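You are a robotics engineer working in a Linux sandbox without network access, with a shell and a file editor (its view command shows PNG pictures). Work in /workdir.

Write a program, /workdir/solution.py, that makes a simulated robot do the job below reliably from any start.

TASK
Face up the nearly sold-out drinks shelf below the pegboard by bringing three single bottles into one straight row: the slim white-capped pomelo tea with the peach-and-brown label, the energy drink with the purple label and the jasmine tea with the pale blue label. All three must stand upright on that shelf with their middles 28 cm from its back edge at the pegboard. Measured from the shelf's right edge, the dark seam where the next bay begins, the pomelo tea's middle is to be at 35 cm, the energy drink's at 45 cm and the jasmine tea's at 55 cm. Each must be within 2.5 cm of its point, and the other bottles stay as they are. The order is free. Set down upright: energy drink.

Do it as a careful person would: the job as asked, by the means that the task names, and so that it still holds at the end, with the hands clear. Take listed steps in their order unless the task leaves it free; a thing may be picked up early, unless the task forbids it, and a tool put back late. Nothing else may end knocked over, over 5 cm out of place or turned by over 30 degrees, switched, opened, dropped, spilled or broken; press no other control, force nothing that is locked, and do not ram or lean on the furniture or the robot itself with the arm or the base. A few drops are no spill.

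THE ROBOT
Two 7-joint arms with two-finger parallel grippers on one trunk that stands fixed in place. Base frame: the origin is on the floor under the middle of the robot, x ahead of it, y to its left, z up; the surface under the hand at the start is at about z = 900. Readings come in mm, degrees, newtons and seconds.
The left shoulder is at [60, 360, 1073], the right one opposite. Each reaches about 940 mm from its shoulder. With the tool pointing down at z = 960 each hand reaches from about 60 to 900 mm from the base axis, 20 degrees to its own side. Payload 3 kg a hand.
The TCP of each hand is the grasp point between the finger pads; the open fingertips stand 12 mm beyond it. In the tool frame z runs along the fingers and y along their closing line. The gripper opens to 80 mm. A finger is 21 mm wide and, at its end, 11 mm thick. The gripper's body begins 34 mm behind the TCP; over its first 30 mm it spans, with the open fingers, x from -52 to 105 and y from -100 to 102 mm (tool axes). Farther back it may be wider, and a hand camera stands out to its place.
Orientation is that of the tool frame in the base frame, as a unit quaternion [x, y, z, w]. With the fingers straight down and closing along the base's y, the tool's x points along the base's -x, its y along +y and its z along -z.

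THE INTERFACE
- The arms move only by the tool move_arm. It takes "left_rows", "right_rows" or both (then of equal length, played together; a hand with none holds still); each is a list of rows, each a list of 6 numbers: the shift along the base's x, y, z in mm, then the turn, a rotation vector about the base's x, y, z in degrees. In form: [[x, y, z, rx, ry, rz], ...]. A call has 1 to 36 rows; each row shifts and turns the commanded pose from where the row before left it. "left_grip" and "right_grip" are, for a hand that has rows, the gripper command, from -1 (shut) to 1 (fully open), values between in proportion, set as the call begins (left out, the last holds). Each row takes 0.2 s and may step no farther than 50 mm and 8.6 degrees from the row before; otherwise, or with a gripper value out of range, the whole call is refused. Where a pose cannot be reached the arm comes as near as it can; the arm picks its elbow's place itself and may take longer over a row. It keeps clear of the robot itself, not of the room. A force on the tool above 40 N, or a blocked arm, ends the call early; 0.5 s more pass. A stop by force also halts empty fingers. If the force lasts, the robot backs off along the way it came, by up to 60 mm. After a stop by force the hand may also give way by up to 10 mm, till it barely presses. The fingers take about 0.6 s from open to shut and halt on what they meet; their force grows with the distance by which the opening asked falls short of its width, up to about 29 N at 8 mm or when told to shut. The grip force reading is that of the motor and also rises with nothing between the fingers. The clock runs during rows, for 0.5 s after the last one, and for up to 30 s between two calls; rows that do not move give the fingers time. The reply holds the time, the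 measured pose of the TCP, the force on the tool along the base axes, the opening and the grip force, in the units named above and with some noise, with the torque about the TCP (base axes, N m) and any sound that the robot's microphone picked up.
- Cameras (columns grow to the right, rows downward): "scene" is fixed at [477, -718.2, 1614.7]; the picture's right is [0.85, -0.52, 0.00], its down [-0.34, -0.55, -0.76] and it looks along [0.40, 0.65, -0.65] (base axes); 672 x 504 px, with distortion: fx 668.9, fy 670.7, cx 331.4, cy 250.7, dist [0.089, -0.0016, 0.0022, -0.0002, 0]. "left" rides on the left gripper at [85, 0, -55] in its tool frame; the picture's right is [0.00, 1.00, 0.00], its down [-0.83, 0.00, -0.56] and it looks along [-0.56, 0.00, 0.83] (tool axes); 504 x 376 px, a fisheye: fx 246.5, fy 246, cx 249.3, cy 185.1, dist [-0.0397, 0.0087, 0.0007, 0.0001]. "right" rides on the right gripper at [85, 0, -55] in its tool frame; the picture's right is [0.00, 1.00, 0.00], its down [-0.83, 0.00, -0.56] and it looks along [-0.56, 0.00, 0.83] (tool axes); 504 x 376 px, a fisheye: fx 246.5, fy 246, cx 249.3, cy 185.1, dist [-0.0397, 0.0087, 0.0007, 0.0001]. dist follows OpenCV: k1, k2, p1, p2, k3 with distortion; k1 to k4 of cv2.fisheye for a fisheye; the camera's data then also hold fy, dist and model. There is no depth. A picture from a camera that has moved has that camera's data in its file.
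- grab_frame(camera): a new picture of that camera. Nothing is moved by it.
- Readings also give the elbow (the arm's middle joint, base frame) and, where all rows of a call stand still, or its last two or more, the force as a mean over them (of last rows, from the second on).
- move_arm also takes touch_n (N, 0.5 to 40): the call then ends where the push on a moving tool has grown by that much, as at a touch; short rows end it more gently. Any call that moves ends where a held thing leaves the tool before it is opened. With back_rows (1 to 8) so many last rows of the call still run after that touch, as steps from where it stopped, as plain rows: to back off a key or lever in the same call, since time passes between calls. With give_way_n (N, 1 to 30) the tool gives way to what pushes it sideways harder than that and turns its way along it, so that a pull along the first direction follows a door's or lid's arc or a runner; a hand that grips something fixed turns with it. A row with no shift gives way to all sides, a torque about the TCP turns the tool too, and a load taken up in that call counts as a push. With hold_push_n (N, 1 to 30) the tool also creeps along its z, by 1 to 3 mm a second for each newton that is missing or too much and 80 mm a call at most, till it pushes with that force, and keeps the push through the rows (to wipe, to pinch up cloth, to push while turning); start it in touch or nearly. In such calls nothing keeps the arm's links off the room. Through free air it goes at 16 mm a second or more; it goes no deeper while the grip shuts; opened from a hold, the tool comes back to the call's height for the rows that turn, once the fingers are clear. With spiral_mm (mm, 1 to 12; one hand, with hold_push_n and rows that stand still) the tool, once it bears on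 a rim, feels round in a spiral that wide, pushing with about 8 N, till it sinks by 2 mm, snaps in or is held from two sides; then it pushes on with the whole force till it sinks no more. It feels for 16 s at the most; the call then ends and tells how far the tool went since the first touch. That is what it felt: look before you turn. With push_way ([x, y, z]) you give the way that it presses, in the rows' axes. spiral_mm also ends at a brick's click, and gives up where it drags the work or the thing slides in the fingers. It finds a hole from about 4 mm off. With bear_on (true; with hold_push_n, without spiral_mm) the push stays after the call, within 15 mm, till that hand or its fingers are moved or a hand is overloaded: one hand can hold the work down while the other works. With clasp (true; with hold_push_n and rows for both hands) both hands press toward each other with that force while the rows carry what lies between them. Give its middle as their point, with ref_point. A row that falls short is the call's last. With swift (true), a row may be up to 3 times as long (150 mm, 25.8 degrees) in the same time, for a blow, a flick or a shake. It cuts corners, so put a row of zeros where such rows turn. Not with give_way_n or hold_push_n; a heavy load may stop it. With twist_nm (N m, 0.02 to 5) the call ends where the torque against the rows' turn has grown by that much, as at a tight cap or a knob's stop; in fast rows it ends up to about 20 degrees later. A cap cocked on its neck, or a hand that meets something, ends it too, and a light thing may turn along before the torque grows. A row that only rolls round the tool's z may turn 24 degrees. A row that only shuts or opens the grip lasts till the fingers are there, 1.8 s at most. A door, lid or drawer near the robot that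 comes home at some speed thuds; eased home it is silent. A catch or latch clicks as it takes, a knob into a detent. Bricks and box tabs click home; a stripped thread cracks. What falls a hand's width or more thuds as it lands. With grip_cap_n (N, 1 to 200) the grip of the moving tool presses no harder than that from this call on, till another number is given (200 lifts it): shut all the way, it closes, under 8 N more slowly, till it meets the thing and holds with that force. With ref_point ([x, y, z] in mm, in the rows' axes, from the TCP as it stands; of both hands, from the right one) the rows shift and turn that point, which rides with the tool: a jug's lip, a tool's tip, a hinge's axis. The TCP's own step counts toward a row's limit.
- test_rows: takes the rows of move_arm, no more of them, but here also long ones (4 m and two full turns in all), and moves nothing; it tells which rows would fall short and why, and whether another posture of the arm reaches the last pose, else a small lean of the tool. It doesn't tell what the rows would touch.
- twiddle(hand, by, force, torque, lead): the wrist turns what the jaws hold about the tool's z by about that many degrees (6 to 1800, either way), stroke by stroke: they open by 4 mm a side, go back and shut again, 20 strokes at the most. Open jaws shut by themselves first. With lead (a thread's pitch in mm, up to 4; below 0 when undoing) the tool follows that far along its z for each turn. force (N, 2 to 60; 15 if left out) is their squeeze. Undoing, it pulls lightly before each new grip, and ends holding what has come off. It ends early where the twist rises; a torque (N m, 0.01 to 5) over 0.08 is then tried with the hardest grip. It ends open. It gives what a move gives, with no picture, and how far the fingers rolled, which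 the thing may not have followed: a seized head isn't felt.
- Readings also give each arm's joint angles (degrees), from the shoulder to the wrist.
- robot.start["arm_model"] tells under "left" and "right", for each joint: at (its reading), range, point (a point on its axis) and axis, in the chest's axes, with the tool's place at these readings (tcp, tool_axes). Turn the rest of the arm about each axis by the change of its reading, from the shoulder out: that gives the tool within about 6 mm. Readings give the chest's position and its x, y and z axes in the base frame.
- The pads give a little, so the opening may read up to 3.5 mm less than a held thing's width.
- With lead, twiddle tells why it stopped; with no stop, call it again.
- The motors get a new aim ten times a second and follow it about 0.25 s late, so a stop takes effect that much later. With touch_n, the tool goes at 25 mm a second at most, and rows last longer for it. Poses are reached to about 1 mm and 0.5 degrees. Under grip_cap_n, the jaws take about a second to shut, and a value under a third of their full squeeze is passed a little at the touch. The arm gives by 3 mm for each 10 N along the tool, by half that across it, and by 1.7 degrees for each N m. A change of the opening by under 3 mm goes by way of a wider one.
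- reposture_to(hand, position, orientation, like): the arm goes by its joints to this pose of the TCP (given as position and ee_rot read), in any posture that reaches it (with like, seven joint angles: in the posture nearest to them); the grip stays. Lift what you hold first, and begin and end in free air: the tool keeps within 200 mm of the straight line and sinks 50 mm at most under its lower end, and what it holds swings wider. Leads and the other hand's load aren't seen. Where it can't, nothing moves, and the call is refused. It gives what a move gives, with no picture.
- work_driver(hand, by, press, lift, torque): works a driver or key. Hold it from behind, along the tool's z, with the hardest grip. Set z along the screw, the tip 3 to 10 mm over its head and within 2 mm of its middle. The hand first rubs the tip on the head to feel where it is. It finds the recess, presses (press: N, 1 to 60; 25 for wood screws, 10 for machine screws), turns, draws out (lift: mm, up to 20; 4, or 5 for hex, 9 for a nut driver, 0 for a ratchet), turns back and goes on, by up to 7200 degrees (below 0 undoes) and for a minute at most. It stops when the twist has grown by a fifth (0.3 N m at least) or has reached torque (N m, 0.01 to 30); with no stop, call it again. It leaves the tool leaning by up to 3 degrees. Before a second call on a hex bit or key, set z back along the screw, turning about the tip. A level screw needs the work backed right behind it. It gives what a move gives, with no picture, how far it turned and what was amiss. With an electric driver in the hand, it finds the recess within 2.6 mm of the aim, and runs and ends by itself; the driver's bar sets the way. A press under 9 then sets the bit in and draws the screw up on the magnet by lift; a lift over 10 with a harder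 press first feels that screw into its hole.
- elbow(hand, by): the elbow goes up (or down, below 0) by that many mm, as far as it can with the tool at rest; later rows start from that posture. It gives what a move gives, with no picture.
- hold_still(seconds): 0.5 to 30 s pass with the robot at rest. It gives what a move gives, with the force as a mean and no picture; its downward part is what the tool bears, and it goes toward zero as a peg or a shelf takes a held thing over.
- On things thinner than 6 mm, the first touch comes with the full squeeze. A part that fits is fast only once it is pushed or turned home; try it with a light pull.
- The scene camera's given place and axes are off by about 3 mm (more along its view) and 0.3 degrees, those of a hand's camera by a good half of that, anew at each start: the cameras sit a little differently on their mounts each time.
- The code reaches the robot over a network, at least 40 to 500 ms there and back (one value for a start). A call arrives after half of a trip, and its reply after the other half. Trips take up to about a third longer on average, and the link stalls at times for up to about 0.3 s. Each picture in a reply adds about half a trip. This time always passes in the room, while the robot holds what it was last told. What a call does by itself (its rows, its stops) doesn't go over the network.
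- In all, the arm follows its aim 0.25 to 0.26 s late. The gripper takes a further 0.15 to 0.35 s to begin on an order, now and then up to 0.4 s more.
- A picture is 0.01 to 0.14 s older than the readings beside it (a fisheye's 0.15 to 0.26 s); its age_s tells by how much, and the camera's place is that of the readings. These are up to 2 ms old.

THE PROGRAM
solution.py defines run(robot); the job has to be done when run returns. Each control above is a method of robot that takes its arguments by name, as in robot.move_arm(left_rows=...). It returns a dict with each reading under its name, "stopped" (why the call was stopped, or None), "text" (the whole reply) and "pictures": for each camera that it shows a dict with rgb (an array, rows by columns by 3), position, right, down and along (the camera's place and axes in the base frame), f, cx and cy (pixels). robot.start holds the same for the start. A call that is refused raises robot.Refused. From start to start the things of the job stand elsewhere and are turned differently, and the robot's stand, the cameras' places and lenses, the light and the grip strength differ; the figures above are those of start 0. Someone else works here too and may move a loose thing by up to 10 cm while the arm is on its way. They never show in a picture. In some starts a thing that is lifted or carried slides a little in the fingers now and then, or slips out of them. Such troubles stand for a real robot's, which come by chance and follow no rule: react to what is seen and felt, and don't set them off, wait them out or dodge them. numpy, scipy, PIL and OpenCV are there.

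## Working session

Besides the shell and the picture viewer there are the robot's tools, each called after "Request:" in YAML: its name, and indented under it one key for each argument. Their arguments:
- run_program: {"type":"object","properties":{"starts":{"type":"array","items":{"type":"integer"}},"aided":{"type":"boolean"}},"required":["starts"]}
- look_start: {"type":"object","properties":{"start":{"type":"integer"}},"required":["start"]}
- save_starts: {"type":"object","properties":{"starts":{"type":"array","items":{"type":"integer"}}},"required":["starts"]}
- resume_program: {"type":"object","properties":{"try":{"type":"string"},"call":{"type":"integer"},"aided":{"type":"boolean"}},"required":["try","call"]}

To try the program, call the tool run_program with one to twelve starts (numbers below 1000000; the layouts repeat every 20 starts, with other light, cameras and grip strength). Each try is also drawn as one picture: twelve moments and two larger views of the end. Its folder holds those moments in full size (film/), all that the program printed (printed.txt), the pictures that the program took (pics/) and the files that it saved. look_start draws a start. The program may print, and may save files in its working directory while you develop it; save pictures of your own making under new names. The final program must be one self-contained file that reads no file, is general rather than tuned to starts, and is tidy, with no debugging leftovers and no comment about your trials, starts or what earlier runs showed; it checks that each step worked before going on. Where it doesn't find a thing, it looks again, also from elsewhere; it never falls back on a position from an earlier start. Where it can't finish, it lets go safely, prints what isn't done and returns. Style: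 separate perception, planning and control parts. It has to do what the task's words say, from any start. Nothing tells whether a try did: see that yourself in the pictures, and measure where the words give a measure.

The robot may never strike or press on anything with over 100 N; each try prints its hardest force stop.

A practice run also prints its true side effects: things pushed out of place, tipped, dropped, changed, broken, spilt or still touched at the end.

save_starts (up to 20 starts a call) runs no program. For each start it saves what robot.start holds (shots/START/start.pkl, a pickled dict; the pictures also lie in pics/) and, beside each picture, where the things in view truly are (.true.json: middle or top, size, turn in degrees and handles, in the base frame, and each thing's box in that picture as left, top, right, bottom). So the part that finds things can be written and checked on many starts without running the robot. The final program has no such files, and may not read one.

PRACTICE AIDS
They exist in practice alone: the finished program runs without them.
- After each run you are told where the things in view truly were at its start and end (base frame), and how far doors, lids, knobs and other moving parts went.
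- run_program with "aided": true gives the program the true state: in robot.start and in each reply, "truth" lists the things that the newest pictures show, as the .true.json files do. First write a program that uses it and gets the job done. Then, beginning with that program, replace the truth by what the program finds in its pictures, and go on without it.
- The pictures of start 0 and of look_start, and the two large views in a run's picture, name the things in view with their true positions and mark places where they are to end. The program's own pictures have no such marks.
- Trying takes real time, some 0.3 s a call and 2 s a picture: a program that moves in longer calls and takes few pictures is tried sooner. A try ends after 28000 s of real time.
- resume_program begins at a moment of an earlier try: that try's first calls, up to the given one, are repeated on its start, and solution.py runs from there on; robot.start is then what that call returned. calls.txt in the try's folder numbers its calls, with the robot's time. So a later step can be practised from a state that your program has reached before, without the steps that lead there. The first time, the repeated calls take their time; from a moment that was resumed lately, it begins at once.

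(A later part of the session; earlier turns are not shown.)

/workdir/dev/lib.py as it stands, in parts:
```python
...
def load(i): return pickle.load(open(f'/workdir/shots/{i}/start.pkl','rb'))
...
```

View /workdir/view/a.png

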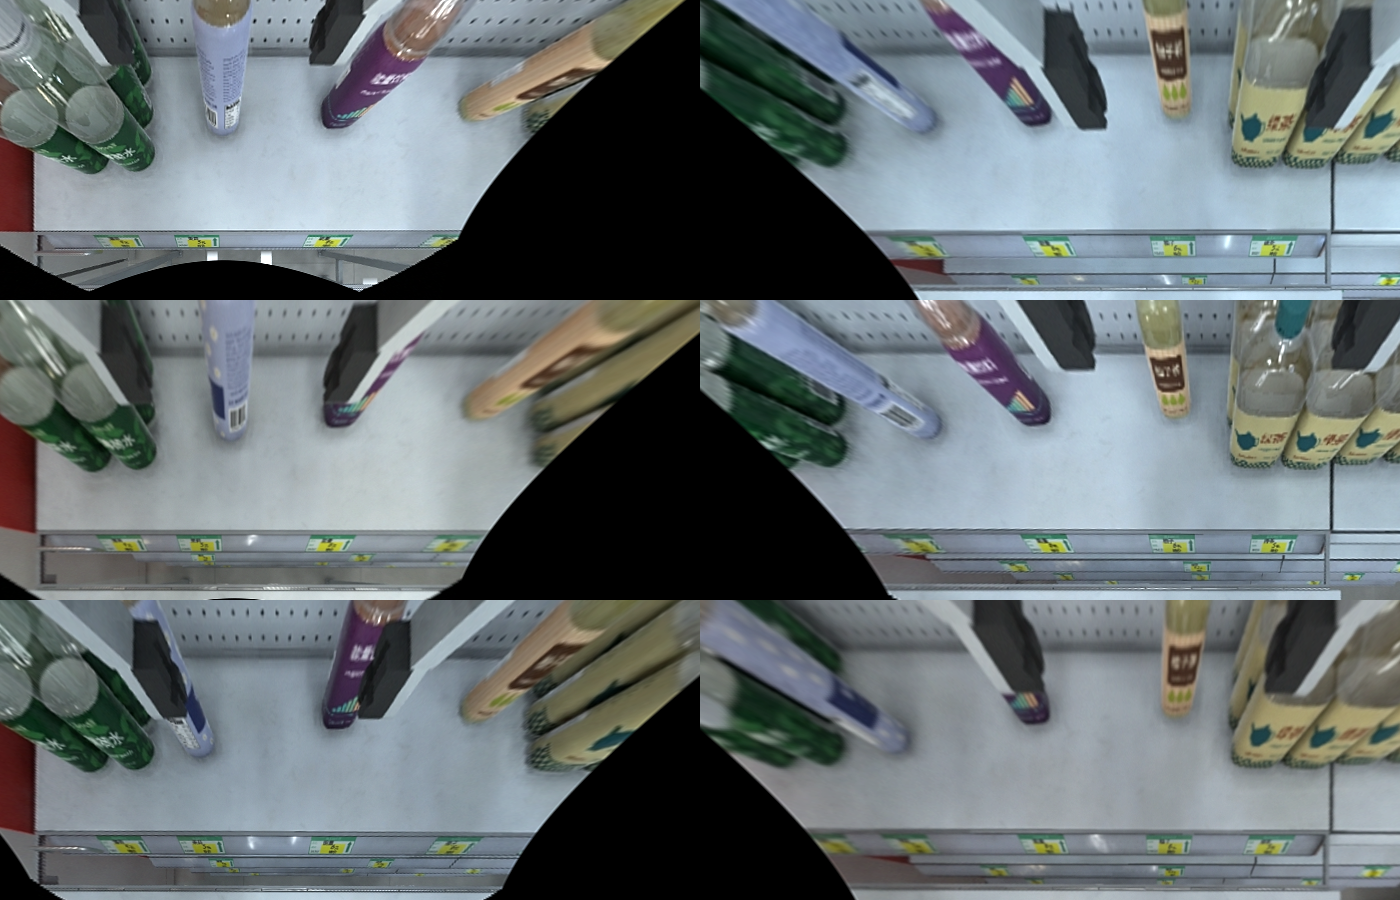

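View /workdir/view/b.png

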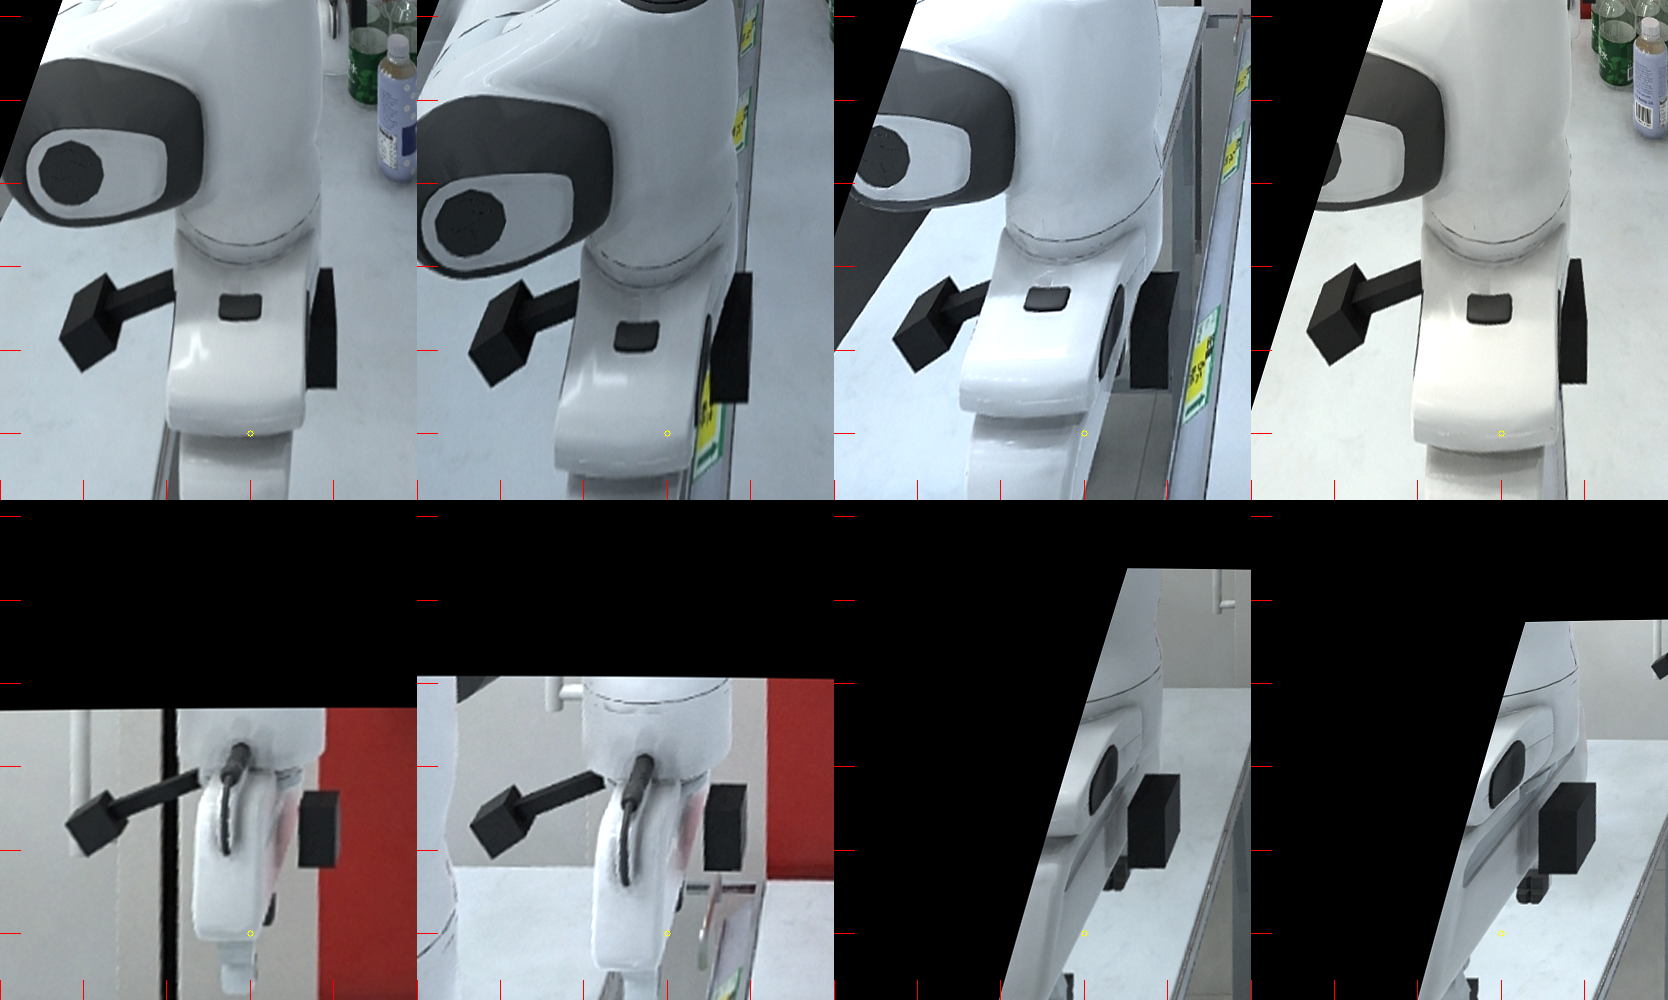

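```bash
cd /workdir/dev; cat > kin.py <<'E'
from lib import *
class Arm:
    def __init__(s,m,chest=(0,0,1073.)):
        s.at=np.array(m['at']);s.rng=np.array(m['range']);s.pt=np.array(m['point'])+chest
        s.ax=np.array(m['axis']);s.ax/=np.linalg.norm(s.ax,axis=1)[:,None]
        s.tcp=np.array(m['tcp'])+chest;s.R=Rot.from_matrix(np.array(m['tool_axes']).T).as_matrix()
        s.K=[np.cross(np.eye(3),a) for a in s.ax]
    def fk(s,q):
        R=np.eye(3);t=np.zeros(3);P=[];A=[]
        for i,a in enumerate(np.radians(q-s.at)):
            P.append(R@s.pt[i]+t);A.append(R@s.ax[i])
            K=s.K[i];r=np.eye(3)+np.sin(a)*K+(1-np.cos(a))*K@K
            t=t+R@(s.pt[i]-r@s.pt[i]);R=R@r
        return R@s.tcp+t,R@s.R,np.array(P),np.array(A)
    def ik(s,p,R,q,n=60):
        q=np.array(q,float)
        for _ in range(n):
            t,Rt,P,A=s.fk(q)
            e=np.r_[(p-t)/300,Rot.from_matrix(R@Rt.T).as_rotvec()]
            if np.abs(e).max()<1e-3: return q
            J=np.vstack([np.cross(A,t-P).T/300,A.T])
            d=J.T@np.linalg.solve(J@J.T+1e-3*np.eye(6),e)
            d*=min(1,.4/np.abs(d).max())
            q=np.clip(q+np.degrees(d),s.rng[:,0],s.rng[:,1])
        return None
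def level(yaw,tilt,up=True):
    z=np.array([np.cos(np.radians(yaw))*np.cos(np.radians(tilt)),np.sin(np.radians(yaw))*np.cos(np.radians(tilt)),-np.sin(np.radians(tilt))])
    l=np.array([-np.sin(np.radians(yaw)),np.cos(np.radians(yaw)),0])
    y=-l if up else l
    return np.stack([np.cross(y,z),y,z],1)
if __name__=='__main__':
    np.set_printoptions(precision=0,suppress=True,linewidth=200)
    m=load(0)['arm_model'];rs=np.random.RandomState(0)
    for h,p,yaw in [('right',(825,-71,990),0),('right',(825,-71,990),20),('right',(670,-210,1000),0),('right',(670,-210,1000),20),('right',(837,-349,990),-30),('right',(670,-310,1000),20),('left',(820,206,1000),30),('left',(670,-110,1000),-25)]:
        a=Arm(m[h]);R=level(yaw,0);S=[]
        for k in range(150):
            q=a.ik(np.array(p,float),R,rs.uniform(a.rng[:,0],a.rng[:,1]))
            if q is None: continue
            _,_,P,A=a.fk(q);mg=np.minimum(q-a.rng[:,0],a.rng[:,1]-q).min()
            if P[3][2]>1050 and P[4][2]>990 and abs(q[0])<100 and abs(q[2])<120: S.append((P[3][1],q,P[3],P[4],mg))
        print(h,p,yaw,len(S))
        S.sort(key=lambda x:x[0])
        for x in S[::max(1,len(S)//8)]: print('   ',x[1],'elbow',x[2],'wrist',x[3],'margin %.0f'%x[4])
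E
python3 kin.py
```

```text
right (825, -71, 990) 0 19
    [ -18.   57.   54.   94. -164.   60.  -52.] elbow [ 358. -387. 1205.] wrist [ 618. -141. 1044.] margin 0
    [ -18.   57.   54.   94. -164.   60.  -52.] elbow [ 358. -387. 1205.] wrist [ 618. -141. 1044.] margin 0
    [ -13.   52.   48.   94. -161.   59.  -48.] elbow [ 351. -367. 1221.] wrist [ 618. -136. 1049.] margin 3
    [  11.   42.   16.   92. -150.   51.  -32.] elbow [ 319. -285. 1257.] wrist [ 618. -117. 1065.] margin 14
    [  28.   41.   -4.   90. -144.   45.  -24.] elbow [ 300. -241. 1259.] wrist [ 618. -106. 1071.] margin 20
    [  48.   46.  -31.   88. -138.   37.  -12.] elbow [ 275. -182. 1243.] wrist [ 618.  -89. 1076.] margin 26
    [  59.   53.  -46.   86. -134.   31.   -4.] elbow [ 258. -146. 1219.] wrist [ 618.  -77. 1078.] margin 30
    [  62.   56.  -51.   85. -132.   28.   -1.] elbow [ 253. -134. 1209.] wrist [ 618.  -72. 1078.] margin 32
    [  73.   80.  -79.   79. -128.   10.   26.] elbow [ 231.  -84. 1111.] wrist [ 618.  -32. 1069.] margin 19
    [  73.   88.  -86.   76. -130.    5.   37.] elbow [ 231.  -82. 1080.] wrist [ 618.  -18. 1060.] margin 11
right (825, -71, 990) 20 0
right (670, -210, 1000) 0 10
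    [ -30.   18.   48.  136. -162.   63.  -22.] elbow [ 220. -382. 1357.] wrist [ 463. -243. 1082.] margin 2
    [  -9.   13.   27.  136. -160.   61.  -16.] elbow [ 209. -346. 1363.] wrist [ 463. -235. 1085.] margin 4
    [  -6.   13.   25.  136. -160.   61.  -16.] elbow [ 208. -342. 1363.] wrist [ 463. -234. 1085.] margin 4
    [  53.   15.  -35.  134. -157.   56.   -4.] elbow [ 186. -270. 1361.] wrist [ 463. -217. 1088.] margin 7
    [  56.   15.  -37.  134. -157.   56.   -4.] elbow [ 184. -266. 1360.] wrist [ 463. -216. 1088.] margin 7
    [  79.   25.  -61.  133. -155.   51.    7.] elbow [ 163. -205. 1341.] wrist [ 463. -200. 1087.] margin 9
    [  87.   35.  -69.  132. -154.   47.   16.] elbow [ 147. -160. 1316.] wrist [ 463. -186. 1085.] margin 10
    [ -90.  -39.  108.  132. -154.   45.   20.] elbow [ 139. -140. 1301.] wrist [ 463. -180. 1083.] margin 10
    [ -87.  -46.  106.  131. -154.   42.   26.] elbow [ 129. -115. 1277.] wrist [ 463. -171. 1079.] margin 10
    [ -81.  -75.   99.  127. -158.   31.   57.] elbow [  94.  -43. 1143.] wrist [ 463. -136. 1047.] margin 6
right (670, -210, 1000) 20 0
right (837, -349, 990) -30 19
    [ -46.   64.   66.  104. -164.   79.  -62.] elbow [ 322. -523. 1180.] wrist [ 619. -313. 1031.] margin 0
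    [ -39.   54.   57.  104. -156.   75.  -54.] elbow [ 322. -486. 1221.] wrist [ 622. -307. 1041.] margin 8
    [ -34.   49.   50.  103. -152.   73.  -50.] elbow [ 321. -461. 1241.] wrist [ 624. -303. 1047.] margin 12
    [ -18.   40.   30.  101. -142.   66.  -40.] elbow [ 317. -399. 1271.] wrist [ 629. -295. 1057.] margin 22
    [   1.   36.    7.  100. -135.   58.  -33.] elbow [ 311. -343. 1281.] wrist [ 634. -287. 1064.] margin 29
    [  10.   36.   -3.   99. -132.   55.  -30.] elbow [ 309. -321. 1281.] wrist [ 636. -284. 1066.] margin 32
    [  19.   37.  -14.   99. -129.   51.  -27.] elbow [ 306. -295. 1278.] wrist [ 638. -280. 1068.] margin 35
    [  43.   46.  -44.   96. -119.   38.  -18.] elbow [ 296. -219. 1249.] wrist [ 644. -269. 1074.] margin 45
    [  49.   52.  -54.   96. -115.   33.  -14.] elbow [ 293. -193. 1230.] wrist [ 647. -264. 1075.] margin 47
    [  60.   73.  -76.   93. -103.   14.   -4.] elbow [ 285. -135. 1146.] wrist [ 655. -250. 1078.] margin 26
right (670, -310, 1000) 20 22
    [-84.  91.  83. 128. 164.  24. -78.] elbow [ 172. -666. 1058.] wrist [ 505. -462. 1018.] margin 0
    [-84.  87.  83. 128. 162.  25. -72.] elbow [ 174. -666. 1080.] wrist [ 504. -460. 1027.] margin 2
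    [ 96. -84. -97. 129. 160.  26. -68.] elbow [ 176. -664. 1098.] wrist [ 503. -457. 1034.] margin 4
    [-70.  31.  69. 135. 152.  49. -11.] elbow [ 195. -509. 1330.] wrist [ 481. -397. 1086.] margin 12
    [-60.  20.  59. 137. 153.  54.  -2.] elbow [ 196. -454. 1355.] wrist [ 476. -383. 1088.] margin 11
    [-49.  16.  48. 137. 154.  56.   3.] elbow [ 197. -424. 1362.] wrist [ 474. -377. 1088.] margin 10
    [-43.  14.  42. 137. 154.  57.   5.] elbow [ 197. -412. 1365.] wrist [ 473. -374. 1088.] margin 10
    [  3.  10.  -3. 138. 156.  61.  13.] elbow [ 197. -358. 1369.] wrist [ 469. -363. 1086.] margin 8
    [  7.  10.  -7. 138. 157.  61.  13.] elbow [ 197. -354. 1369.] wrist [ 469. -362. 1086.] margin 7
    [ 36.  12. -36. 139. 158.  63.  18.] elbow [ 196. -321. 1367.] wrist [ 466. -355. 1084.] margin 6
    [ 65.  23. -65. 140. 162.  67.  29.] elbow [ 193. -248. 1349.] wrist [ 461. -341. 1077.] margin 2
left (820, 206, 1000) 30 30
    [ 75.  91. -87. 101. -27.   5. -61.] elbow [ 221.   76. 1062.] wrist [ 602.  169. 1043.] margin 8
    [ 72.  74. -77.  95. -69.  17. -35.] elbow [ 233.   92. 1144.] wrist [ 615.  146. 1072.] margin 25
    [ 58.  50. -49.  94. -98.  40. -31.] elbow [ 259.  158. 1235.] wrist [ 618.  142. 1075.] margin 49
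    [  53.   46.  -41.   95. -102.   45.  -32.] elbow [ 267.  178. 1249.] wrist [ 617.  143. 1074.] margin 53
    [  42.   41.  -27.   95. -109.   52.  -34.] elbow [ 279.  212. 1264.] wrist [ 616.  145. 1073.] margin 55
    [  12.   38.   11.   97. -124.   67.  -41.] elbow [ 309.  293. 1274.] wrist [ 612.  153. 1066.] margin 40
    [ -11.   44.   39.   99. -136.   78.  -49.] elbow [ 332.  359. 1254.] wrist [ 608.  160. 1058.] margin 28
    [ -16.   48.   46.   99. -140.   81.  -51.] elbow [ 338.  379. 1243.] wrist [ 606.  162. 1055.] margin 24
    [ -30.   64.   65.  101. -156.   90.  -63.] elbow [ 356.  442. 1182.] wrist [ 601.  171. 1039.] margin 8
    [ -33.   72.   72.  102. -164.   93.  -69.] elbow [ 361.  464. 1146.] wrist [ 600.  174. 1031.] margin 0
left (670, -110, 1000) -25 12
    [ -80.  -79.  101.   95. -157.   22.   55.] elbow [  86.   37. 1117.] wrist [ 452.  -88. 1050.] margin 7
    [  95.   61.  -67.   98. -154.   29.   32.] elbow [ 111.   62. 1196.] wrist [ 462.  -65. 1074.] margin 10
    [  94.   60.  -66.   98. -153.   29.   31.] elbow [ 114.   65. 1201.] wrist [ 463.  -63. 1075.] margin 11
    [ -88.  -57.  117.   99. -153.   31.   27.] elbow [ 121.   73. 1215.] wrist [ 466.  -58. 1079.] margin 11
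    [  92.   56.  -63.   99. -153.   31.   26.] elbow [ 123.   74. 1217.] wrist [ 466.  -58. 1079.] margin 11
    [  92.   56.  -62.   99. -153.   31.   25.] elbow [ 124.   75. 1220.] wrist [ 466.  -57. 1080.] margin 11
    [  85.   46.  -52.  101. -154.   36.   14.] elbow [ 150.  103. 1254.] wrist [ 473.  -42. 1085.] margin 10
    [  55.   33.  -17.  103. -157.   44.   -7.] elbow [ 215.  179. 1296.] wrist [ 487.  -12. 1087.] margin 7
    [  52.   32.  -13.  103. -158.   45.   -9.] elbow [ 220.  185. 1298.] wrist [ 488.  -10. 1087.] margin 6
    [  39.   31.    1.  104. -159.   47.  -15.] elbow [ 241.  210. 1300.] wrist [ 492.   -2. 1085.] margin 5
    [  37.   31.    4.  104. -160.   48.  -16.] elbow [ 245.  215. 1300.] wrist [ 493.   -1. 1085.] margin 4
    [  32.   32.    9.  104. -160.   48.  -18.] elbow [ 252.  224. 1299.] wrist [ 494.    2. 1084.] margin 4
```

```bash
cd /workdir/dev; cat > k2.py <<'E'
from kin import *
np.set_printoptions(precision=0,suppress=True,linewidth=200)
s=load(0);m=s['arm_model']
down=np.diag([-1.,1,-1])
for h,p0,p1,yaw,tilt in [('right',(450,-300,1250),(540,-330,1180),-25,10),('right',(450,-300,1250),(560,-330,1150),-25,0),('left',(450,200,1250),(560,230,1150),15,0),('left',(450,200,1250),(540,230,1180),15,10)]:
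    a=Arm(m[h]);q0=a.ik(np.array(p0,float),down,a.at)
    q1=a.ik(np.array(p1,float),level(yaw,tilt),[0,10,0,135,-135,55,-20])
    print(h,q0,q1)
    for t in np.linspace(0,1,9):
        p,R,P,A=a.fk(q0+(q1-q0)*t);print('   ',p,'elbow',P[3],'wrist',P[4],'a6',A[5]*100)
E
python3 k2.py
```

```text
right [ -0. -29.   7. 121.   3.  88.   5.] [   4.  -32.    5.  151. -113.   35.  -52.]
    [ 450. -300. 1250.] elbow [ -22. -350. 1389.] wrist [ 362. -308. 1457.] a6 [ -9. 100.  -0.]
    [ 468. -346. 1238.] elbow [ -24. -351. 1388.] wrist [ 364. -308. 1434.] a6 [-12.  96. -25.]
    [ 485. -382. 1236.] elbow [ -26. -352. 1388.] wrist [ 364. -308. 1410.] a6 [-16.  86. -48.]
    [ 503. -404. 1240.] elbow [ -28. -353. 1387.] wrist [ 362. -308. 1386.] a6 [-22.  70. -67.]
    [ 520. -411. 1244.] elbow [ -30. -354. 1387.] wrist [ 359. -308. 1362.] a6 [-28.  50. -82.]
    [ 535. -404. 1243.] elbow [ -32. -355. 1386.] wrist [ 355. -309. 1339.] a6 [-34.  26. -90.]
    [ 545. -385. 1233.] elbow [ -34. -356. 1386.] wrist [ 349. -309. 1315.] a6 [-38.   0. -92.]
    [ 547. -358. 1213.] elbow [ -36. -357. 1385.] wrist [ 342. -310. 1292.] a6 [-40. -25. -88.]
    [ 540. -330. 1180.] elbow [ -38. -358. 1384.] wrist [ 334. -311. 1269.] a6 [-38. -50. -78.]
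right [ -0. -29.   7. 121.   3.  88.   5.] [   7.  -24.    6.  152. -128.   50.  -36.]
    [ 450. -300. 1250.] elbow [ -22. -350. 1389.] wrist [ 362. -308. 1457.] a6 [ -9. 100.  -0.]
    [ 464. -350. 1228.] elbow [ -19. -351. 1390.] wrist [ 369. -305. 1427.] a6 [-13.  95. -28.]
    [ 480. -391. 1219.] elbow [ -16. -353. 1391.] wrist [ 374. -302. 1397.] a6 [-20.  82. -53.]
    [ 498. -416. 1218.] elbow [ -12. -354. 1391.] wrist [ 376. -299. 1367.] a6 [-29.  62. -73.]
    [ 518. -426. 1219.] elbow [  -9. -355. 1392.] wrist [ 376. -297. 1337.] a6 [-37.  37. -85.]
    [ 537. -418. 1217.] elbow [  -5. -356. 1393.] wrist [ 373. -294. 1307.] a6 [-43.   8. -90.]
    [ 553. -397. 1206.] elbow [  -2. -357. 1394.] wrist [ 368. -292. 1277.] a6 [-46. -22. -86.]
    [ 562. -366. 1184.] elbow [   2. -358. 1394.] wrist [ 360. -291. 1249.] a6 [-43. -50. -75.]
    [ 560. -330. 1150.] elbow [   5. -358. 1395.] wrist [ 350. -290. 1221.] a6 [-34. -73. -59.]
left [ 16. -24.   5. 117.   2.  87.  20.] [  13.  -21.   11.  149. -127.   50.  -36.]
    [ 450.  200. 1250.] elbow [   5.  368. 1395.] wrist [ 367.  231. 1457.] a6 [35. 94. -0.]
    [ 475.  246. 1228.] elbow [   7.  366. 1395.] wrist [ 372.  226. 1427.] a6 [37. 89. 28.]
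    [ 499.  282. 1219.] elbow [   8.  364. 1395.] wrist [ 375.  223. 1397.] a6 [40. 75. 53.]
    [ 521.  305. 1218.] elbow [  10.  362. 1396.] wrist [ 375.  220. 1367.] a6 [43. 54. 73.]
    [ 541.  313. 1219.] elbow [  12.  360. 1396.] wrist [ 374.  219. 1337.] a6 [45. 27. 85.]
    [ 557.  305. 1216.] elbow [  14.  358. 1396.] wrist [ 370.  219. 1307.] a6 [44. -2. 90.]
    [ 567.  286. 1205.] elbow [  15.  356. 1397.] wrist [ 364.  220. 1278.] a6 [ 41. -31.  86.]
    [ 568.  259. 1183.] elbow [  17.  354. 1397.] wrist [ 356.  223. 1249.] a6 [ 33. -57.  75.]
    [ 560.  230. 1150.] elbow [  19.  353. 1397.] wrist [ 347.  226. 1222.] a6 [ 21. -79.  58.]
left [ 16. -24.   5. 117.   2.  87.  20.] [   9.  -29.   11.  148. -112.   35.  -51.]
    [ 450.  200. 1250.] elbow [   5.  368. 1395.] wrist [ 367.  231. 1457.] a6 [35. 94. -0.]
    [ 478.  241. 1238.] elbow [   1.  367. 1394.] wrist [ 367.  230. 1434.] a6 [36. 90. 25.]
    [ 502.  272. 1236.] elbow [  -2.  366. 1394.] wrist [ 366.  230. 1410.] a6 [37. 79. 48.]
    [ 523.  291. 1240.] elbow [  -6.  365. 1393.] wrist [ 364.  231. 1387.] a6 [39. 63. 67.]
    [ 540.  296. 1244.] elbow [  -9.  364. 1392.] wrist [ 360.  233. 1363.] a6 [40. 42. 82.]
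    [ 551.  289. 1243.] elbow [ -12.  363. 1391.] wrist [ 355.  235. 1340.] a6 [40. 17. 90.]
    [ 556.  272. 1233.] elbow [ -16.  361. 1391.] wrist [ 350.  238. 1316.] a6 [38. -8. 92.]
    [ 552.  251. 1212.] elbow [ -19.  360. 1390.] wrist [ 343.  242. 1293.] a6 [ 35. -34.  87.]
    [ 540.  230. 1180.] elbow [ -23.  358. 1389.] wrist [ 335.  246. 1270.] a6 [ 29. -57.  77.]
```

```bash
cd /workdir; cat > solution.py <<'E'
import numpy as np, pickle
from scipy.spatial.transform import Rotation as Rot
LOG=[]
def level(yaw,tilt=0):
    yaw,tilt=np.radians([yaw,tilt])
    z=np.array([np.cos(yaw)*np.cos(tilt),np.sin(yaw)*np.cos(tilt),-np.sin(tilt)])
    y=np.array([np.sin(yaw),-np.cos(yaw),0])
    return Rot.from_matrix(np.stack([np.cross(y,z),y,z],1))
class C:
    def __init__(s,r): s.r=r;s.last=r.start;s.T={};s.note(r.start,'start')
    def note(s,o,tag,h=None):
        if 'left_position' in o: s.last=o
        LOG.append((tag,o))
        tr=o.get('truth')
        if tr:
            for t in (tr['things'] if isinstance(tr,dict) else tr):
                if 'centre' in t: s.T[t['name']]=t
        if h: print(tag,'t',o['time_s'],o['stopped'],list(o.get('pictures',{})),*[o[h+'_'+k] for k in('position','wrist_force','ft_torque','finger_gap','finger_force','joint angles','elbow')])
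        return o
    def rows(s,h,p,R,step,turn):
        p0=np.array(s.last[h+'_position']);R0=Rot.from_quat(s.last[h+'_ee_rot'])
        d=np.array(p)-p0;w=(R*R0.inv()).as_rotvec(degrees=True)
        n=int(max(np.linalg.norm(d)/step,np.linalg.norm(w)/turn))+1
        return [(np.r_[d,w]/n).tolist()]*n
    def go(s,tag,h,p,R,step=30,turn=6,**k):
        return s.note(s.r.move_arm(**{h+'_rows':s.rows(h,p,R,step,turn)},**k),tag,h)
    def grip(s,tag,h,g):
        return s.note(s.r.move_arm(**{h+'_rows':[[0]*6]*6,h+'_grip':g}),tag,h)
def run(robot):
    c=C(robot)
    try:
        down=Rot.from_quat([0,1,0,0])
        ready={'right':((560,-330,1150),-25,[7,-24,6,152,-128,50,-36]),'left':((560,230,1150),15,[13,-21,11,149,-127,50,-36])}
        for h,y in(('right',-300),('left',200)):
            o=c.go('up',h,(450,y,1250),down)
            p,yaw,q=ready[h]
            o=c.note(robot.reposture_to(hand=h,position=list(p),orientation=level(yaw).as_quat().tolist(),like=q),'repo',h)
            print(o['text'])
            o=c.note(robot.grab_frame(camera=h),'frame');print(o.keys(),o['text'])
        top=[t for t in robot.start['truth'] if t['name']=='drinks counter'][0]['top']
        for name,h,yaw,yaw2,gy in(('pomelo tea bottle','right',-30,-20,350),('energy drink bottle','right',-15,-20,450),('jasmine tea bottle','left',25,-15,550)):
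            R=level(yaw);u=R.apply([0,0,1]);b=np.array(c.T[name]['centre']);b[2]=997
            c.go('over',h,b-130*u+[0,0,140],R)
            c.go('pre',h,b-130*u,R)
            b=np.array(c.T[name]['centre']);b[2]=997;print(c.T[name])
            c.go('near',h,b-70*u,R,15)
            b=np.array(c.T[name]['centre']);b[2]=997;print(c.T[name])
            c.go('in',h,b-4*u,R,12)
            c.grip('shut',h,-1)
            c.go('lift',h,b-4*u+[0,0,20],R,5)
            o=c.note(robot.hold_still(seconds=.5),'weigh',h)
            g=np.array([top[0]+102,top[1]-600+gy,997.]);R2=level(yaw2);u2=R2.apply([0,0,1])
            c.go('back',h,np.array([g[0],b[1],1017])-4*u,R,15)
            c.go('side',h,g-4*u2+[0,0,20],R2,15,3)
            o=c.go('down',h,g-4*u2-[0,0,5],R2,3,touch_n=3);print(o['text'])
            o=c.note(robot.hold_still(seconds=.5),'weigh',h)
            c.grip('open',h,1)
            p=np.array(c.last[h+'_position'])
            c.go('out',h,p-70*u2,R2,15)
            c.go('rise',h,p-70*u2+[0,0,150],R2)
            print(c.T[name])
            if gy>350: c.go('ready',h,ready[h][0],level(ready[h][1]))
    finally:
        pickle.dump(LOG,open('log.pkl','wb'))
E
```

```text
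(no output)
```

Request:
run_program:
  starts: [0]
  aided: true

```text
start 0: the program ran to its end; ended at 97 s after 50 calls; force stops 0; side effects: none; picture: runs/004_start0/film.png
truly, at the start (base frame, mm): pomelo tea bottle middle [837.0, -349.0, 987.0], turned -86.0 degrees; drinks counter top [568.0, -60.0, 900.0], turned -90.0 degrees; energy drink bottle middle [825.0, -71.0, 989.0], turned -85.0 degrees; jasmine tea bottle middle [810.0, 155.0, 999.0], turned 85.0 degrees; bottle cap middle [810.0, 155.0, 1093.0], turned 85.0 degrees; bottle cap middle [745.0, 325.0, 1096.0], turned -80.0 degrees; bottle cap middle [824.0, 328.0, 1096.0], turned -110.0 degrees; mint water bottle middle [745.0, 325.0, 1001.0], turned -80.0 degrees; bottle cap middle [740.0, 412.0, 1096.0], turned -95.0 degrees; bottle cap middle [825.0, -71.0, 1073.0], turned -85.0 degrees; mint water bottle middle [824.0, 328.0, 1001.0], turned -110.0 degrees; dust cup middle [825.0, -71.0, 1056.0], turned -85.0 degrees; bottle cap middle [744.0, -503.0, 1090.0], turned -93.0 degrees; price ticket middle [570.0, 210.0, 875.0], turned -90.0 degrees; bottle cap middle [904.0, 332.0, 1096.0], turned -60.0 degrees; bottle cap middle [820.0, 415.0, 1096.0], turned -75.0 degrees
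truly, at the end (base frame, mm): pomelo tea bottle middle [671.0, -311.0, 987.0], turned -76.0 degrees; energy drink bottle middle [671.0, -211.0, 989.0], turned -90.0 degrees; jasmine tea bottle middle [670.0, -111.0, 999.0], turned 44.0 degrees; bottle cap middle [671.0, -311.0, 1070.0], turned -76.0 degrees; bottle cap middle [671.0, -211.0, 1073.0], turned -90.0 degrees; dust cup middle [671.0, -211.0, 1056.0], turned -90.0 degrees; bottle cap middle [745.0, 325.0, 1096.0], turned -80.0 degrees; bottle cap middle [670.0, -111.0, 1093.0], turned 44.0 degrees; bottle cap middle [744.0, -503.0, 1090.0], turned -93.0 degrees; bottle cap middle [740.0, 412.0, 1096.0], turned -95.0 degrees; mint water bottle middle [745.0, 325.0, 1001.0], turned -80.0 degrees; price ticket middle [570.0, -338.0, 875.0], turned -90.0 degrees; price ticket middle [570.0, 210.0, 875.0], turned -90.0 degrees; bottle cap middle [824.0, 328.0, 1096.0], turned -110.0 degrees; green power key middle [645.0, 496.0, 1220.0], slid to -0.0 (shut 0.0, open 4.0); green tea bottle middle [744.0, -503.0, 997.0], turned -93.0 degrees
truly, parts that move: clear ticket flap turns from 0 (shut) to 105 (open) degrees: -0 at the start, -0 to -0 on the way, -0 at the end; green power key slides from 0 (shut) to 4 (open) mm: -0 at the start, -0 to -0 on the way, -0 at the end
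 154.2, 1016.3] [0.5, 0.0, -5.9] [-0.01, 0.0, -0.02] 60.8 29.5 [17.1, 18.3, 15.9, 126.0, -120.0, 74.7, -33.7] [219.6, 286.8, 1349.8]
side t 85.2 None [] [665.3, -109.3, 1017.1] [-0.7, 0.3, -5.1] [-0.01, 0.01, 0.0] 60.8 28.5 [22.9, 31.7, 21.9, 105.3, -147.8, 55.1, -32.5] [263.5, 241.7, 1302.3]
down t 87.7 stopped in row 9 (left hand): the force on the tool changed by as much as was asked; the commanded pose now lies on the row's line, as far along as the tool got [] [666.2, -110.1, 997.0] [0.2, -0.9, -3.3] [0.02, 0.0, -0.01] 60.8 29.5 [23.7, 34.0, 21.4, 105.0, -148.7, 57.4, -31.4] [270.8, 237.9, 1290.8]
time_s: 87.7
left_position: [666.2, -110.1, 997.0]
left_ee_rot: [0.7, -0.092, 0.702, 0.092]
left_wrist_force: [0.2, -0.9, -3.3]
left_ft_torque: [0.02, 0.0, -0.01]
left_finger_gap: 60.8
left_finger_force: 29.5
left_joint angles: [23.7, 34.0, 21.4, 105.0, -148.7, 57.4, -31.4]
left_elbow: [270.8, 237.9, 1290.8]
right_position: [559.2, -330.4, 1148.9]
right_ee_rot: [0.691, -0.152, 0.691, 0.152]
right_wrist_force: [0.5, -0.7, 0.5]
right_ft_torque: [0.0, 0.03, 0.03]
right_finger_gap: 79.8
right_finger_force: 0.0
right_joint angles: [10.2, -24.2, 2.8, 152.9, -128.7, 51.2, -36.6]
right_elbow: [5.2, -362.9, 1396.4]
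left joints allow a turn about the tool's z of: [190.0, -170.0]
chest position: [0.2, -0.1, 1073.2]
chest axes: [[1.0, 0.0, -0.0001], [0.0, 1.0, 0.0], [0.0001, 0.0, 1.0]]
stopped in row 9 (left hand): the force on the tool changed by as much as was asked; the commanded pose now lies on the row's line, as far along as the tool got
weigh t 88.8 None [] [666.1, -110.2, 997.1] [0.9, -0.3, -5.4] [0.0, 0.0, 0.02] 60.8 29.1 [23.7, 34.0, 21.4, 105.0, -148.6, 57.4, -31.4] [270.8, 237.9, 1290.8]
open t 91.0 None [] [666.1, -110.2, 997.0] [0.1, -0.5, 0.6] [0.01, -0.02, 0.02] 79.6 0.0 [23.7, 34.0, 21.4, 105.0, -148.6, 57.3, -31.4] [270.8, 237.9, 1290.8]
out t 92.6 None [] [599.2, -91.6, 997.3] [0.4, 0.3, -0.5] [0.0, -0.02, -0.05] 79.6 0.1 [24.9, 25.3, 22.7, 119.1, -145.8, 63.1, -28.2] [230.3, 243.5, 1325.5]
rise t 94.2 None [] [597.8, -92.1, 1146.6] [0.6, 0.3, 0.7] [-0.01, -0.05, -0.03] 79.6 0.0 [22.7, 10.2, 23.3, 116.0, -136.0, 47.2, -38.0] [169.1, 279.3, 1370.9]
{'name': 'jasmine tea bottle', 'centre': [670.0, -111.0, 999.0], 'size': [62.0, 62.0, 198.0], 'yaw': 44.0, 'tilt': 0, 'foot_top_z': [900.0, 1098.0]}
ready t 97.1 None [] [560.6, 230.5, 1150.0] [0.5, -0.8, 0.3] [-0.01, 0.03, 0.04] 79.6 0.0 [11.8, -21.2, 11.8, 149.4, -126.8, 49.7, -34.9] [18.9, 352.1, 1397.5]
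```

```bash
cd /workdir; ls runs/004_start0 runs/004_start0/*/ | head -80; grep -v '^\(left\|right\|chest\|time\)_\?[a-z_ ]*:' runs/004_start0/printed.txt | cut -c1-330
```

```text
runs/004_start0:
calls.txt
film
film.png
log.pkl
pics
printed.txt
solution.py

runs/004_start0/film/:
00_0s.png
01_12s.png
02_17s.png
03_29s.png
04_34s.png
05_48s.png
06_53s.png
07_65s.png
08_70s.png
09_81s.png
10_88s.png
11_97s.png

runs/004_start0/pics/:
000_left.json
000_left.png
000_right.json
000_right.png
000_scene.json
000_scene.png
004_right.json
004_right.png
008_left.json
008_left.png
up t 1.6 None [] [450.2, -300.7, 1248.9] [0.0, 0.3, -0.4] [0.05, 0.01, 0.0] 79.8 0.2 [-0.4, -29.2, 6.8, 121.3, 3.2, 87.7, 5.4] [-19.7, -349.0, 1391.6]
repo t 5.5 None [] [560.1, -329.7, 1149.8] [-0.2, -0.2, 0.5] [-0.01, -0.02, 0.03] 79.8 0.1 [4.9, -24.3, 7.8, 152.4, -127.9, 49.6, -35.8] [4.1, -354.4, 1392.4]
dict_keys(['stopped', 'text', 'taken', 'truth', 'pictures']) taken
up t 8.1 None [] [450.8, 199.1, 1250.4] [0.7, -0.1, -0.4] [0.02, 0.04, 0.02] 79.7 0.0 [16.0, -24.2, 5.0, 117.1, 2.0, 86.9, 20.4] [6.0, 365.9, 1396.4]
repo t 11.9 None [] [559.7, 230.2, 1150.1] [-0.8, -0.4, -0.6] [0.02, -0.01, 0.0] 79.7 0.0 [11.8, -21.2, 12.0, 149.5, -126.9, 49.9, -35.3] [18.5, 349.0, 1396.7]
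dict_keys(['stopped', 'text', 'taken', 'truth', 'pictures']) taken
over t 13.9 None [] [723.8, -284.9, 1136.6] [-0.6, 0.2, 0.4] [0.03, 0.04, 0.01] 79.8 0.0 [5.7, 7.2, 10.3, 121.5, -121.7, 57.6, -42.7] [179.2, -332.4, 1376.9]
pre t 15.8 None [] [724.7, -284.2, 996.9] [-0.7, 0.2, -0.6] [0.0, -0.02, 0.04] 79.8 0.1 [7.9, 22.1, 9.7, 122.6, -128.9, 69.2, -29.5] [249.6, -318.6, 1334.4]
{'name': 'pomelo tea bottle', 'centre': [837.0, -349.0, 987.0], 'size': [59.0, 59.0, 175.0], 'yaw': -86.0, 'tilt': 0, 'foot_top_z': [900.0, 1075.0]}
near t 17.3 None [] [776.8, -313.3, 997.4] [0.0, 0.1, -0.8] [-0.01, -0.06, -0.01] 79.8 0.1 [5.4, 27.4, 7.6, 113.1, -131.6, 63.6, -31.1] [274.1, -329.7, 1316.4]
{'name': 'pomelo tea bottle', 'centre': [837.0, -349.0, 987.0], 'size': [59.0, 59.0, 175.0], 'yaw': -86.0, 'tilt': 0, 'foot_top_z': [900.0, 1075.0]}
in t 19.2 None [] [833.6, -346.7, 996.7] [0.5, 0.5, 0.7] [0.02, 0.03, -0.01] 79.8 0.1 [2.9, 34.7, 5.6, 100.8, -134.0, 57.6, -32.9] [308.0, -344.3, 1289.1]
shut t 21.4 None [] [833.5, -346.8, 996.5] [0.5, -0.6, 0.7] [-0.03, 0.02, 0.02] 63.8 29.1 [2.9, 34.7, 5.6, 100.8, -134.0, 57.6, -32.8] [308.0, -344.3, 1289.1]
lift t 23.0 None [] [833.3, -346.7, 1016.7] [-0.4, -0.4, -5.5] [0.0, 0.0, -0.02] 63.8 29.0 [2.9, 32.7, 5.5, 101.2, -133.4, 56.7, -34.0] [298.9, -340.5, 1294.4]
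weigh t 24.1 None [] [833.3, -346.6, 1017.0] [0.0, -0.7, -3.3] [0.0, 0.01, -0.02] 63.8 28.4 [2.9, 32.7, 5.5, 101.2, -133.4, 56.7, -34.0] [298.9, -340.5, 1294.4]
back t 27.1 None [] [665.5, -347.3, 1016.7] [0.0, -0.1, -5.6] [0.02, 0.03, 0.02] 63.8 29.6 [6.1, 9.8, 5.8, 136.6, -133.4, 66.4, -24.4] [192.1, -337.4, 1369.6]
side t 28.5 None [] [666.7, -307.8, 1017.1] [-0.2, -0.1, -5.0] [0.03, -0.01, 0.03] 63.8 28.9 [6.7, 8.8, 6.6, 137.3, -141.8, 62.4, -21.3] [186.6, -337.3, 1372.2]
down t 31.0 stopped in row 9 (right hand): the force on the tool changed by as much as was asked; the commanded pose now lies on the row's line, as far along as the tool got [] [667.6, -309.4, 996.6] [0.2, 1.3, -3.9] [-0.02, -0.01, 0.04] 63.8 29.2 [6.8, 11.7, 6.5, 137.2, -142.6, 64.9, -19.2] [201.9, -331.2, 1367.3]
right joints allow a turn about the tool's z of: [140.0, -190.0]
stopped in row 9 (right hand): the force on the tool changed by as much as was asked; the commanded pose now lies on the row's line, as far along as the tool got
weigh t 32.1 None [] [667.6, -309.3, 996.7] [-0.5, -0.4, -5.0] [0.02, 0.0, 0.03] 63.8 29.5 [6.8, 11.7, 6.5, 137.1, -142.6, 64.8, -19.2] [201.9, -331.2, 1367.3]
open t 34.4 None [] [667.1, -309.1, 996.6] [0.9, -0.2, 0.5] [0.01, -0.06, -0.01] 79.6 0.1 [6.9, 11.8, 6.5, 137.3, -142.8, 65.6, -19.1] [203.3, -334.6, 1364.5]
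out t 36.0 None [] [600.1, -285.3, 996.3] [0.0, 0.3, -0.3] [-0.01, -0.02, -0.02] 79.6 0.0 [10.1, 4.2, 9.4, 148.2, -137.2, 69.2, -18.7] [159.8, -328.2, 1382.8]
rise t 37.9 None [] [602.2, -285.4, 1146.6] [0.0, 0.2, -1.0] [0.01, -0.01, -0.02] 79.6 0.1 [8.5, -15.5, 7.5, 144.8, -131.3, 50.1, -33.8] [51.8, -349.1, 1401.2]
{'name': 'pomelo tea bottle', 'centre': [671.0, -311.0, 987.0], 'size': [59.0, 59.0, 175.0], 'yaw': -76.0, 'tilt': 0, 'foot_top_z': [900.0, 1075.0]}
over t 40.5 None [] [698.9, -35.9, 1135.2] [0.3, 0.6, 0.0] [-0.02, -0.03, -0.02] 79.6 0.0 [19.9, 17.0, 18.8, 109.9, -116.8, 64.0, -49.7] [206.4, -278.3, 1348.1]
pre t 42.1 None [] [699.8, -38.0, 997.9] [0.8, 0.6, 0.8] [-0.02, 0.0, 0.04] 79.6 0.1 [22.8, 30.0, 16.4, 111.1, -125.1, 71.9, -36.9] [259.8, -250.8, 1306.9]
{'name': 'energy drink bottle', 'centre': [825.0, -71.0, 989.0], 'size': [64.0, 64.0, 178.0], 'yaw': -85.0, 'tilt': 0, 'foot_top_z': [900.0, 1078.0]}
near t 43.5 None [] [757.5, -53.4, 997.4] [0.9, 0.0, -0.2] [0.02, -0.02, -0.03] 79.6 0.0 [20.6, 35.3, 14.1, 101.8, -128.0, 66.5, -38.8] [284.3, -252.4, 1284.1]
{'name': 'energy drink bottle', 'centre': [825.0, -71.0, 989.0], 'size': [64.0, 64.0, 178.0], 'yaw': -85.0, 'tilt': 0, 'foot_top_z': [900.0, 1078.0]}
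in t 45.4 None [] [820.7, -69.8, 997.3] [-0.3, 0.4, 0.4] [0.02, 0.02, -0.03] 79.6 0.0 [18.8, 42.8, 12.0, 89.0, -129.8, 61.0, -41.6] [313.8, -255.9, 1250.0]
shut t 47.8 None [] [820.8, -70.3, 997.1] [0.4, -0.2, 0.2] [-0.01, -0.02, -0.01] 63.9 28.7 [18.8, 42.7, 12.0, 89.1, -129.9, 61.0, -41.5] [313.0, -258.6, 1251.7]
lift t 49.2 None [] [821.3, -70.0, 1016.6] [-0.3, 0.3, -5.0] [0.05, 0.02, 0.02] 63.9 29.4 [17.3, 40.9, 13.7, 89.4, -129.1, 60.0, -43.6] [310.4, -264.3, 1262.2]
weigh t 50.4 None [] [821.3, -69.9, 1016.5] [0.0, -0.6, -4.5] [0.02, 0.03, 0.02] 63.9 28.9 [17.3, 41.0, 13.7, 89.3, -129.1, 60.0, -43.6] [310.4, -264.3, 1262.2]
back t 53.2 None [] [665.7, -68.8, 1017.4] [0.4, -1.1, -5.9] [0.01, 0.04, -0.03] 63.9 29.0 [22.3, 21.4, 16.0, 120.9, -123.7, 71.4, -34.8] [224.1, -266.9, 1340.0]
side t 55.8 None [] [667.4, -208.8, 1017.1] [-0.2, 0.6, -5.3] [0.0, -0.02, -0.02] 63.9 29.1 [15.3, 13.1, 9.7, 132.0, -130.3, 67.2, -27.6] [201.7, -304.1, 1361.2]
down t 58.4 stopped in row 9 (right hand): the force on the tool changed by as much as was asked; the commanded pose now lies on the row's line, as far along as the tool got [] [666.3, -209.6, 997.0] [-0.1, 0.1, -4.3] [0.03, -0.01, -0.02] 63.9 29.0 [15.7, 15.6, 9.6, 132.1, -131.3, 69.5, -25.5] [213.9, -302.6, 1354.0]
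right joints allow a turn about the tool's z of: [140.0, -180.0]
stopped in row 9 (right hand): the force on the tool changed by as much as was asked; the commanded pose now lies on the row's line, as far along as the tool got
weigh t 59.5 None [] [666.4, -209.6, 997.0] [-1.0, -0.3, -4.6] [0.02, 0.02, 0.01] 63.9 29.6 [15.7, 15.6, 9.6, 132.1, -131.3, 69.4, -25.5] [213.9, -302.6, 1354.0]
open t 61.5 None [] [666.4, -209.7, 996.9] [0.4, -0.5, -0.1] [0.0, 0.04, 0.01] 79.8 0.1 [15.7, 15.7, 9.6, 132.1, -131.3, 69.4, -25.5] [213.9, -302.6, 1354.0]
out t 63.1 None [] [600.7, -185.0, 997.2] [0.3, -0.2, -0.1] [-0.01, 0.02, 0.0] 79.8 0.1 [19.6, 10.0, 13.0, 141.0, -124.6, 74.4, -25.0] [176.7, -296.6, 1369.5]
rise t 64.7 None [] [601.4, -185.7, 1147.1] [1.1, -0.2, -0.4] [0.02, -0.05, -0.01] 79.8 0.0 [17.9, -9.3, 11.8, 139.2, -117.3, 58.9, -41.7] [82.7, -336.1, 1395.3]
{'name': 'energy drink bottle', 'centre': [671.0, -211.0, 989.0], 'size': [64.0, 64.0, 178.0], 'yaw': -90.0, 'tilt': 0, 'foot_top_z': [900.0, 1078.0]}
ready t 66.5 None [] [559.1, -330.7, 1149.0] [-0.3, 0.4, 0.0] [-0.01, 0.02, 0.01] 79.8 0.0 [10.2, -24.3, 2.7, 152.9, -128.9, 51.1, -36.6] [3.7, -366.6, 1395.8]
over t 68.6 None [] [692.1, 99.4, 1137.1] [-0.4, 0.5, -0.3] [-0.02, 0.0, -0.01] 79.7 0.0 [16.9, 13.7, 19.3, 114.5, -111.7, 69.8, -50.0] [194.6, 288.6, 1361.1]
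pre t 70.2 None [] [691.8, 99.2, 996.1] [-0.7, 0.6, -0.5] [0.01, 0.0, -0.01] 79.7 0.0 [20.0, 27.8, 17.1, 115.3, -118.8, 77.8, -36.4] [255.4, 262.3, 1315.1]
{'name': 'jasmine tea bottle', 'centre': [810.0, 155.0, 999.0], 'size': [62.0, 62.0, 198.0], 'yaw': 85.0, 'tilt': 0, 'foot_top_z': [900.0, 1098.0]}
near t 71.8 None [] [747.3, 126.1, 997.6] [0.0, -0.2, 0.7] [0.01, -0.03, 0.0] 79.7 0.0 [17.3, 31.8, 14.3, 107.9, -122.2, 72.3, -38.5] [278.8, 274.6, 1300.4]
{'name': 'jasmine tea bottle', 'centre': [810.0, 155.0, 999.0], 'size': [62.0, 62.0, 198.0], 'yaw': 85.0, 'tilt': 0, 'foot_top_z': [900.0, 1098.0]}
in t 73.6 None [] [806.5, 153.7, 997.0] [0.1, 0.4, 1.1] [0.03, 0.0, -0.01] 79.7 0.1 [14.9, 37.7, 11.8, 97.5, -124.6, 66.8, -40.8] [302.3, 275.3, 1273.6]
shut t 75.8 None [] [806.5, 153.5, 997.3] [-1.0, -0.6, 0.6] [0.03, 0.01, -0.03] 60.8 29.3 [14.9, 37.7, 11.8, 97.6, -124.6, 66.8, -40.9] [302.3, 275.3, 1273.6]
lift t 77.3 None [] [806.2, 153.6, 1016.7] [0.6, 1.0, -4.7] [0.01, 0.0, 0.0] 60.8 28.7 [14.8, 35.7, 11.9, 98.0, -123.9, 65.9, -41.8] [296.4, 279.7, 1282.8]
weigh t 78.4 None [] [806.2, 153.5, 1016.6] [-0.5, -0.8, -4.3] [-0.03, 0.03, 0.03] 60.8 28.8 [14.8, 35.7, 11.9, 98.0, -123.9, 65.9, -41.8] [296.4, 279.7, 1282.8]
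back t 81.0 None [] [666.2, 154.2, 1016.3] [0.5, 0.0, -5.9] [-0.01, 0.0, -0.02] 60.8 29.5 [17.1, 18.3, 15.9, 126.0, -120.0, 74.7, -33.7] [219.6, 286.8, 1349.8]
side t 85.2 None [] [665.3, -109.3, 1017.1] [-0.7, 0.3, -5.1] [-0.01, 0.01, 0.0] 60.8 28.5 [22.9, 31.7, 21.9, 105.3, -147.8, 55.1, -32.5] [263.5, 241.7, 1302.3]
down t 87.7 stopped in row 9 (left hand): the force on the tool changed by as much as was asked; the commanded pose now lies on the row's line, as far along as the tool got [] [666.2, -110.1, 997.0] [0.2, -0.9, -3.3] [0.02, 0.0, -0.01] 60.8 29.5 [23.7, 34.0, 21.4, 105.0, -148.7, 57.4, -31.4] [270.8, 237.9, 1290.8]
left joints allow a turn about the tool's z of: [190.0, -170.0]
stopped in row 9 (left hand): the force on the tool changed by as much as was asked; the commanded pose now lies on the row's line, as far along as the tool got
weigh t 88.8 None [] [666.1, -110.2, 997.1] [0.9, -0.3, -5.4] [0.0, 0.0, 0.02] 60.8 29.1 [23.7, 34.0, 21.4, 105.0, -148.6, 57.4, -31.4] [270.8, 237.9, 1290.8]
open t 91.0 None [] [666.1, -110.2, 997.0] [0.1, -0.5, 0.6] [0.01, -0.02, 0.02] 79.6 0.0 [23.7, 34.0, 21.4, 105.0, -148.6, 57.3, -31.4] [270.8, 237.9, 1290.8]
out t 92.6 None [] [599.2, -91.6, 997.3] [0.4, 0.3, -0.5] [0.0, -0.02, -0.05] 79.6 0.1 [24.9, 25.3, 22.7, 119.1, -145.8, 63.1, -28.2] [230.3, 243.5, 1325.5]
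rise t 94.2 None [] [597.8, -92.1, 1146.6] [0.6, 0.3, 0.7] [-0.01, -0.05, -0.03] 79.6 0.0 [22.7, 10.2, 23.3, 116.0, -136.0, 47.2, -38.0] [169.1, 279.3, 1370.9]
{'name': 'jasmine tea bottle', 'centre': [670.0, -111.0, 999.0], 'size': [62.0, 62.0, 198.0], 'yaw': 44.0, 'tilt': 0, 'foot_top_z': [900.0, 1098.0]}
ready t 97.1 None [] [560.6, 230.5, 1150.0] [0.5, -0.8, 0.3] [-0.01, 0.03, 0.04] 79.6 0.0 [11.8, -21.2, 11.8, 149.4, -126.8, 49.7, -34.9] [18.9, 352.1, 1397.5]
```

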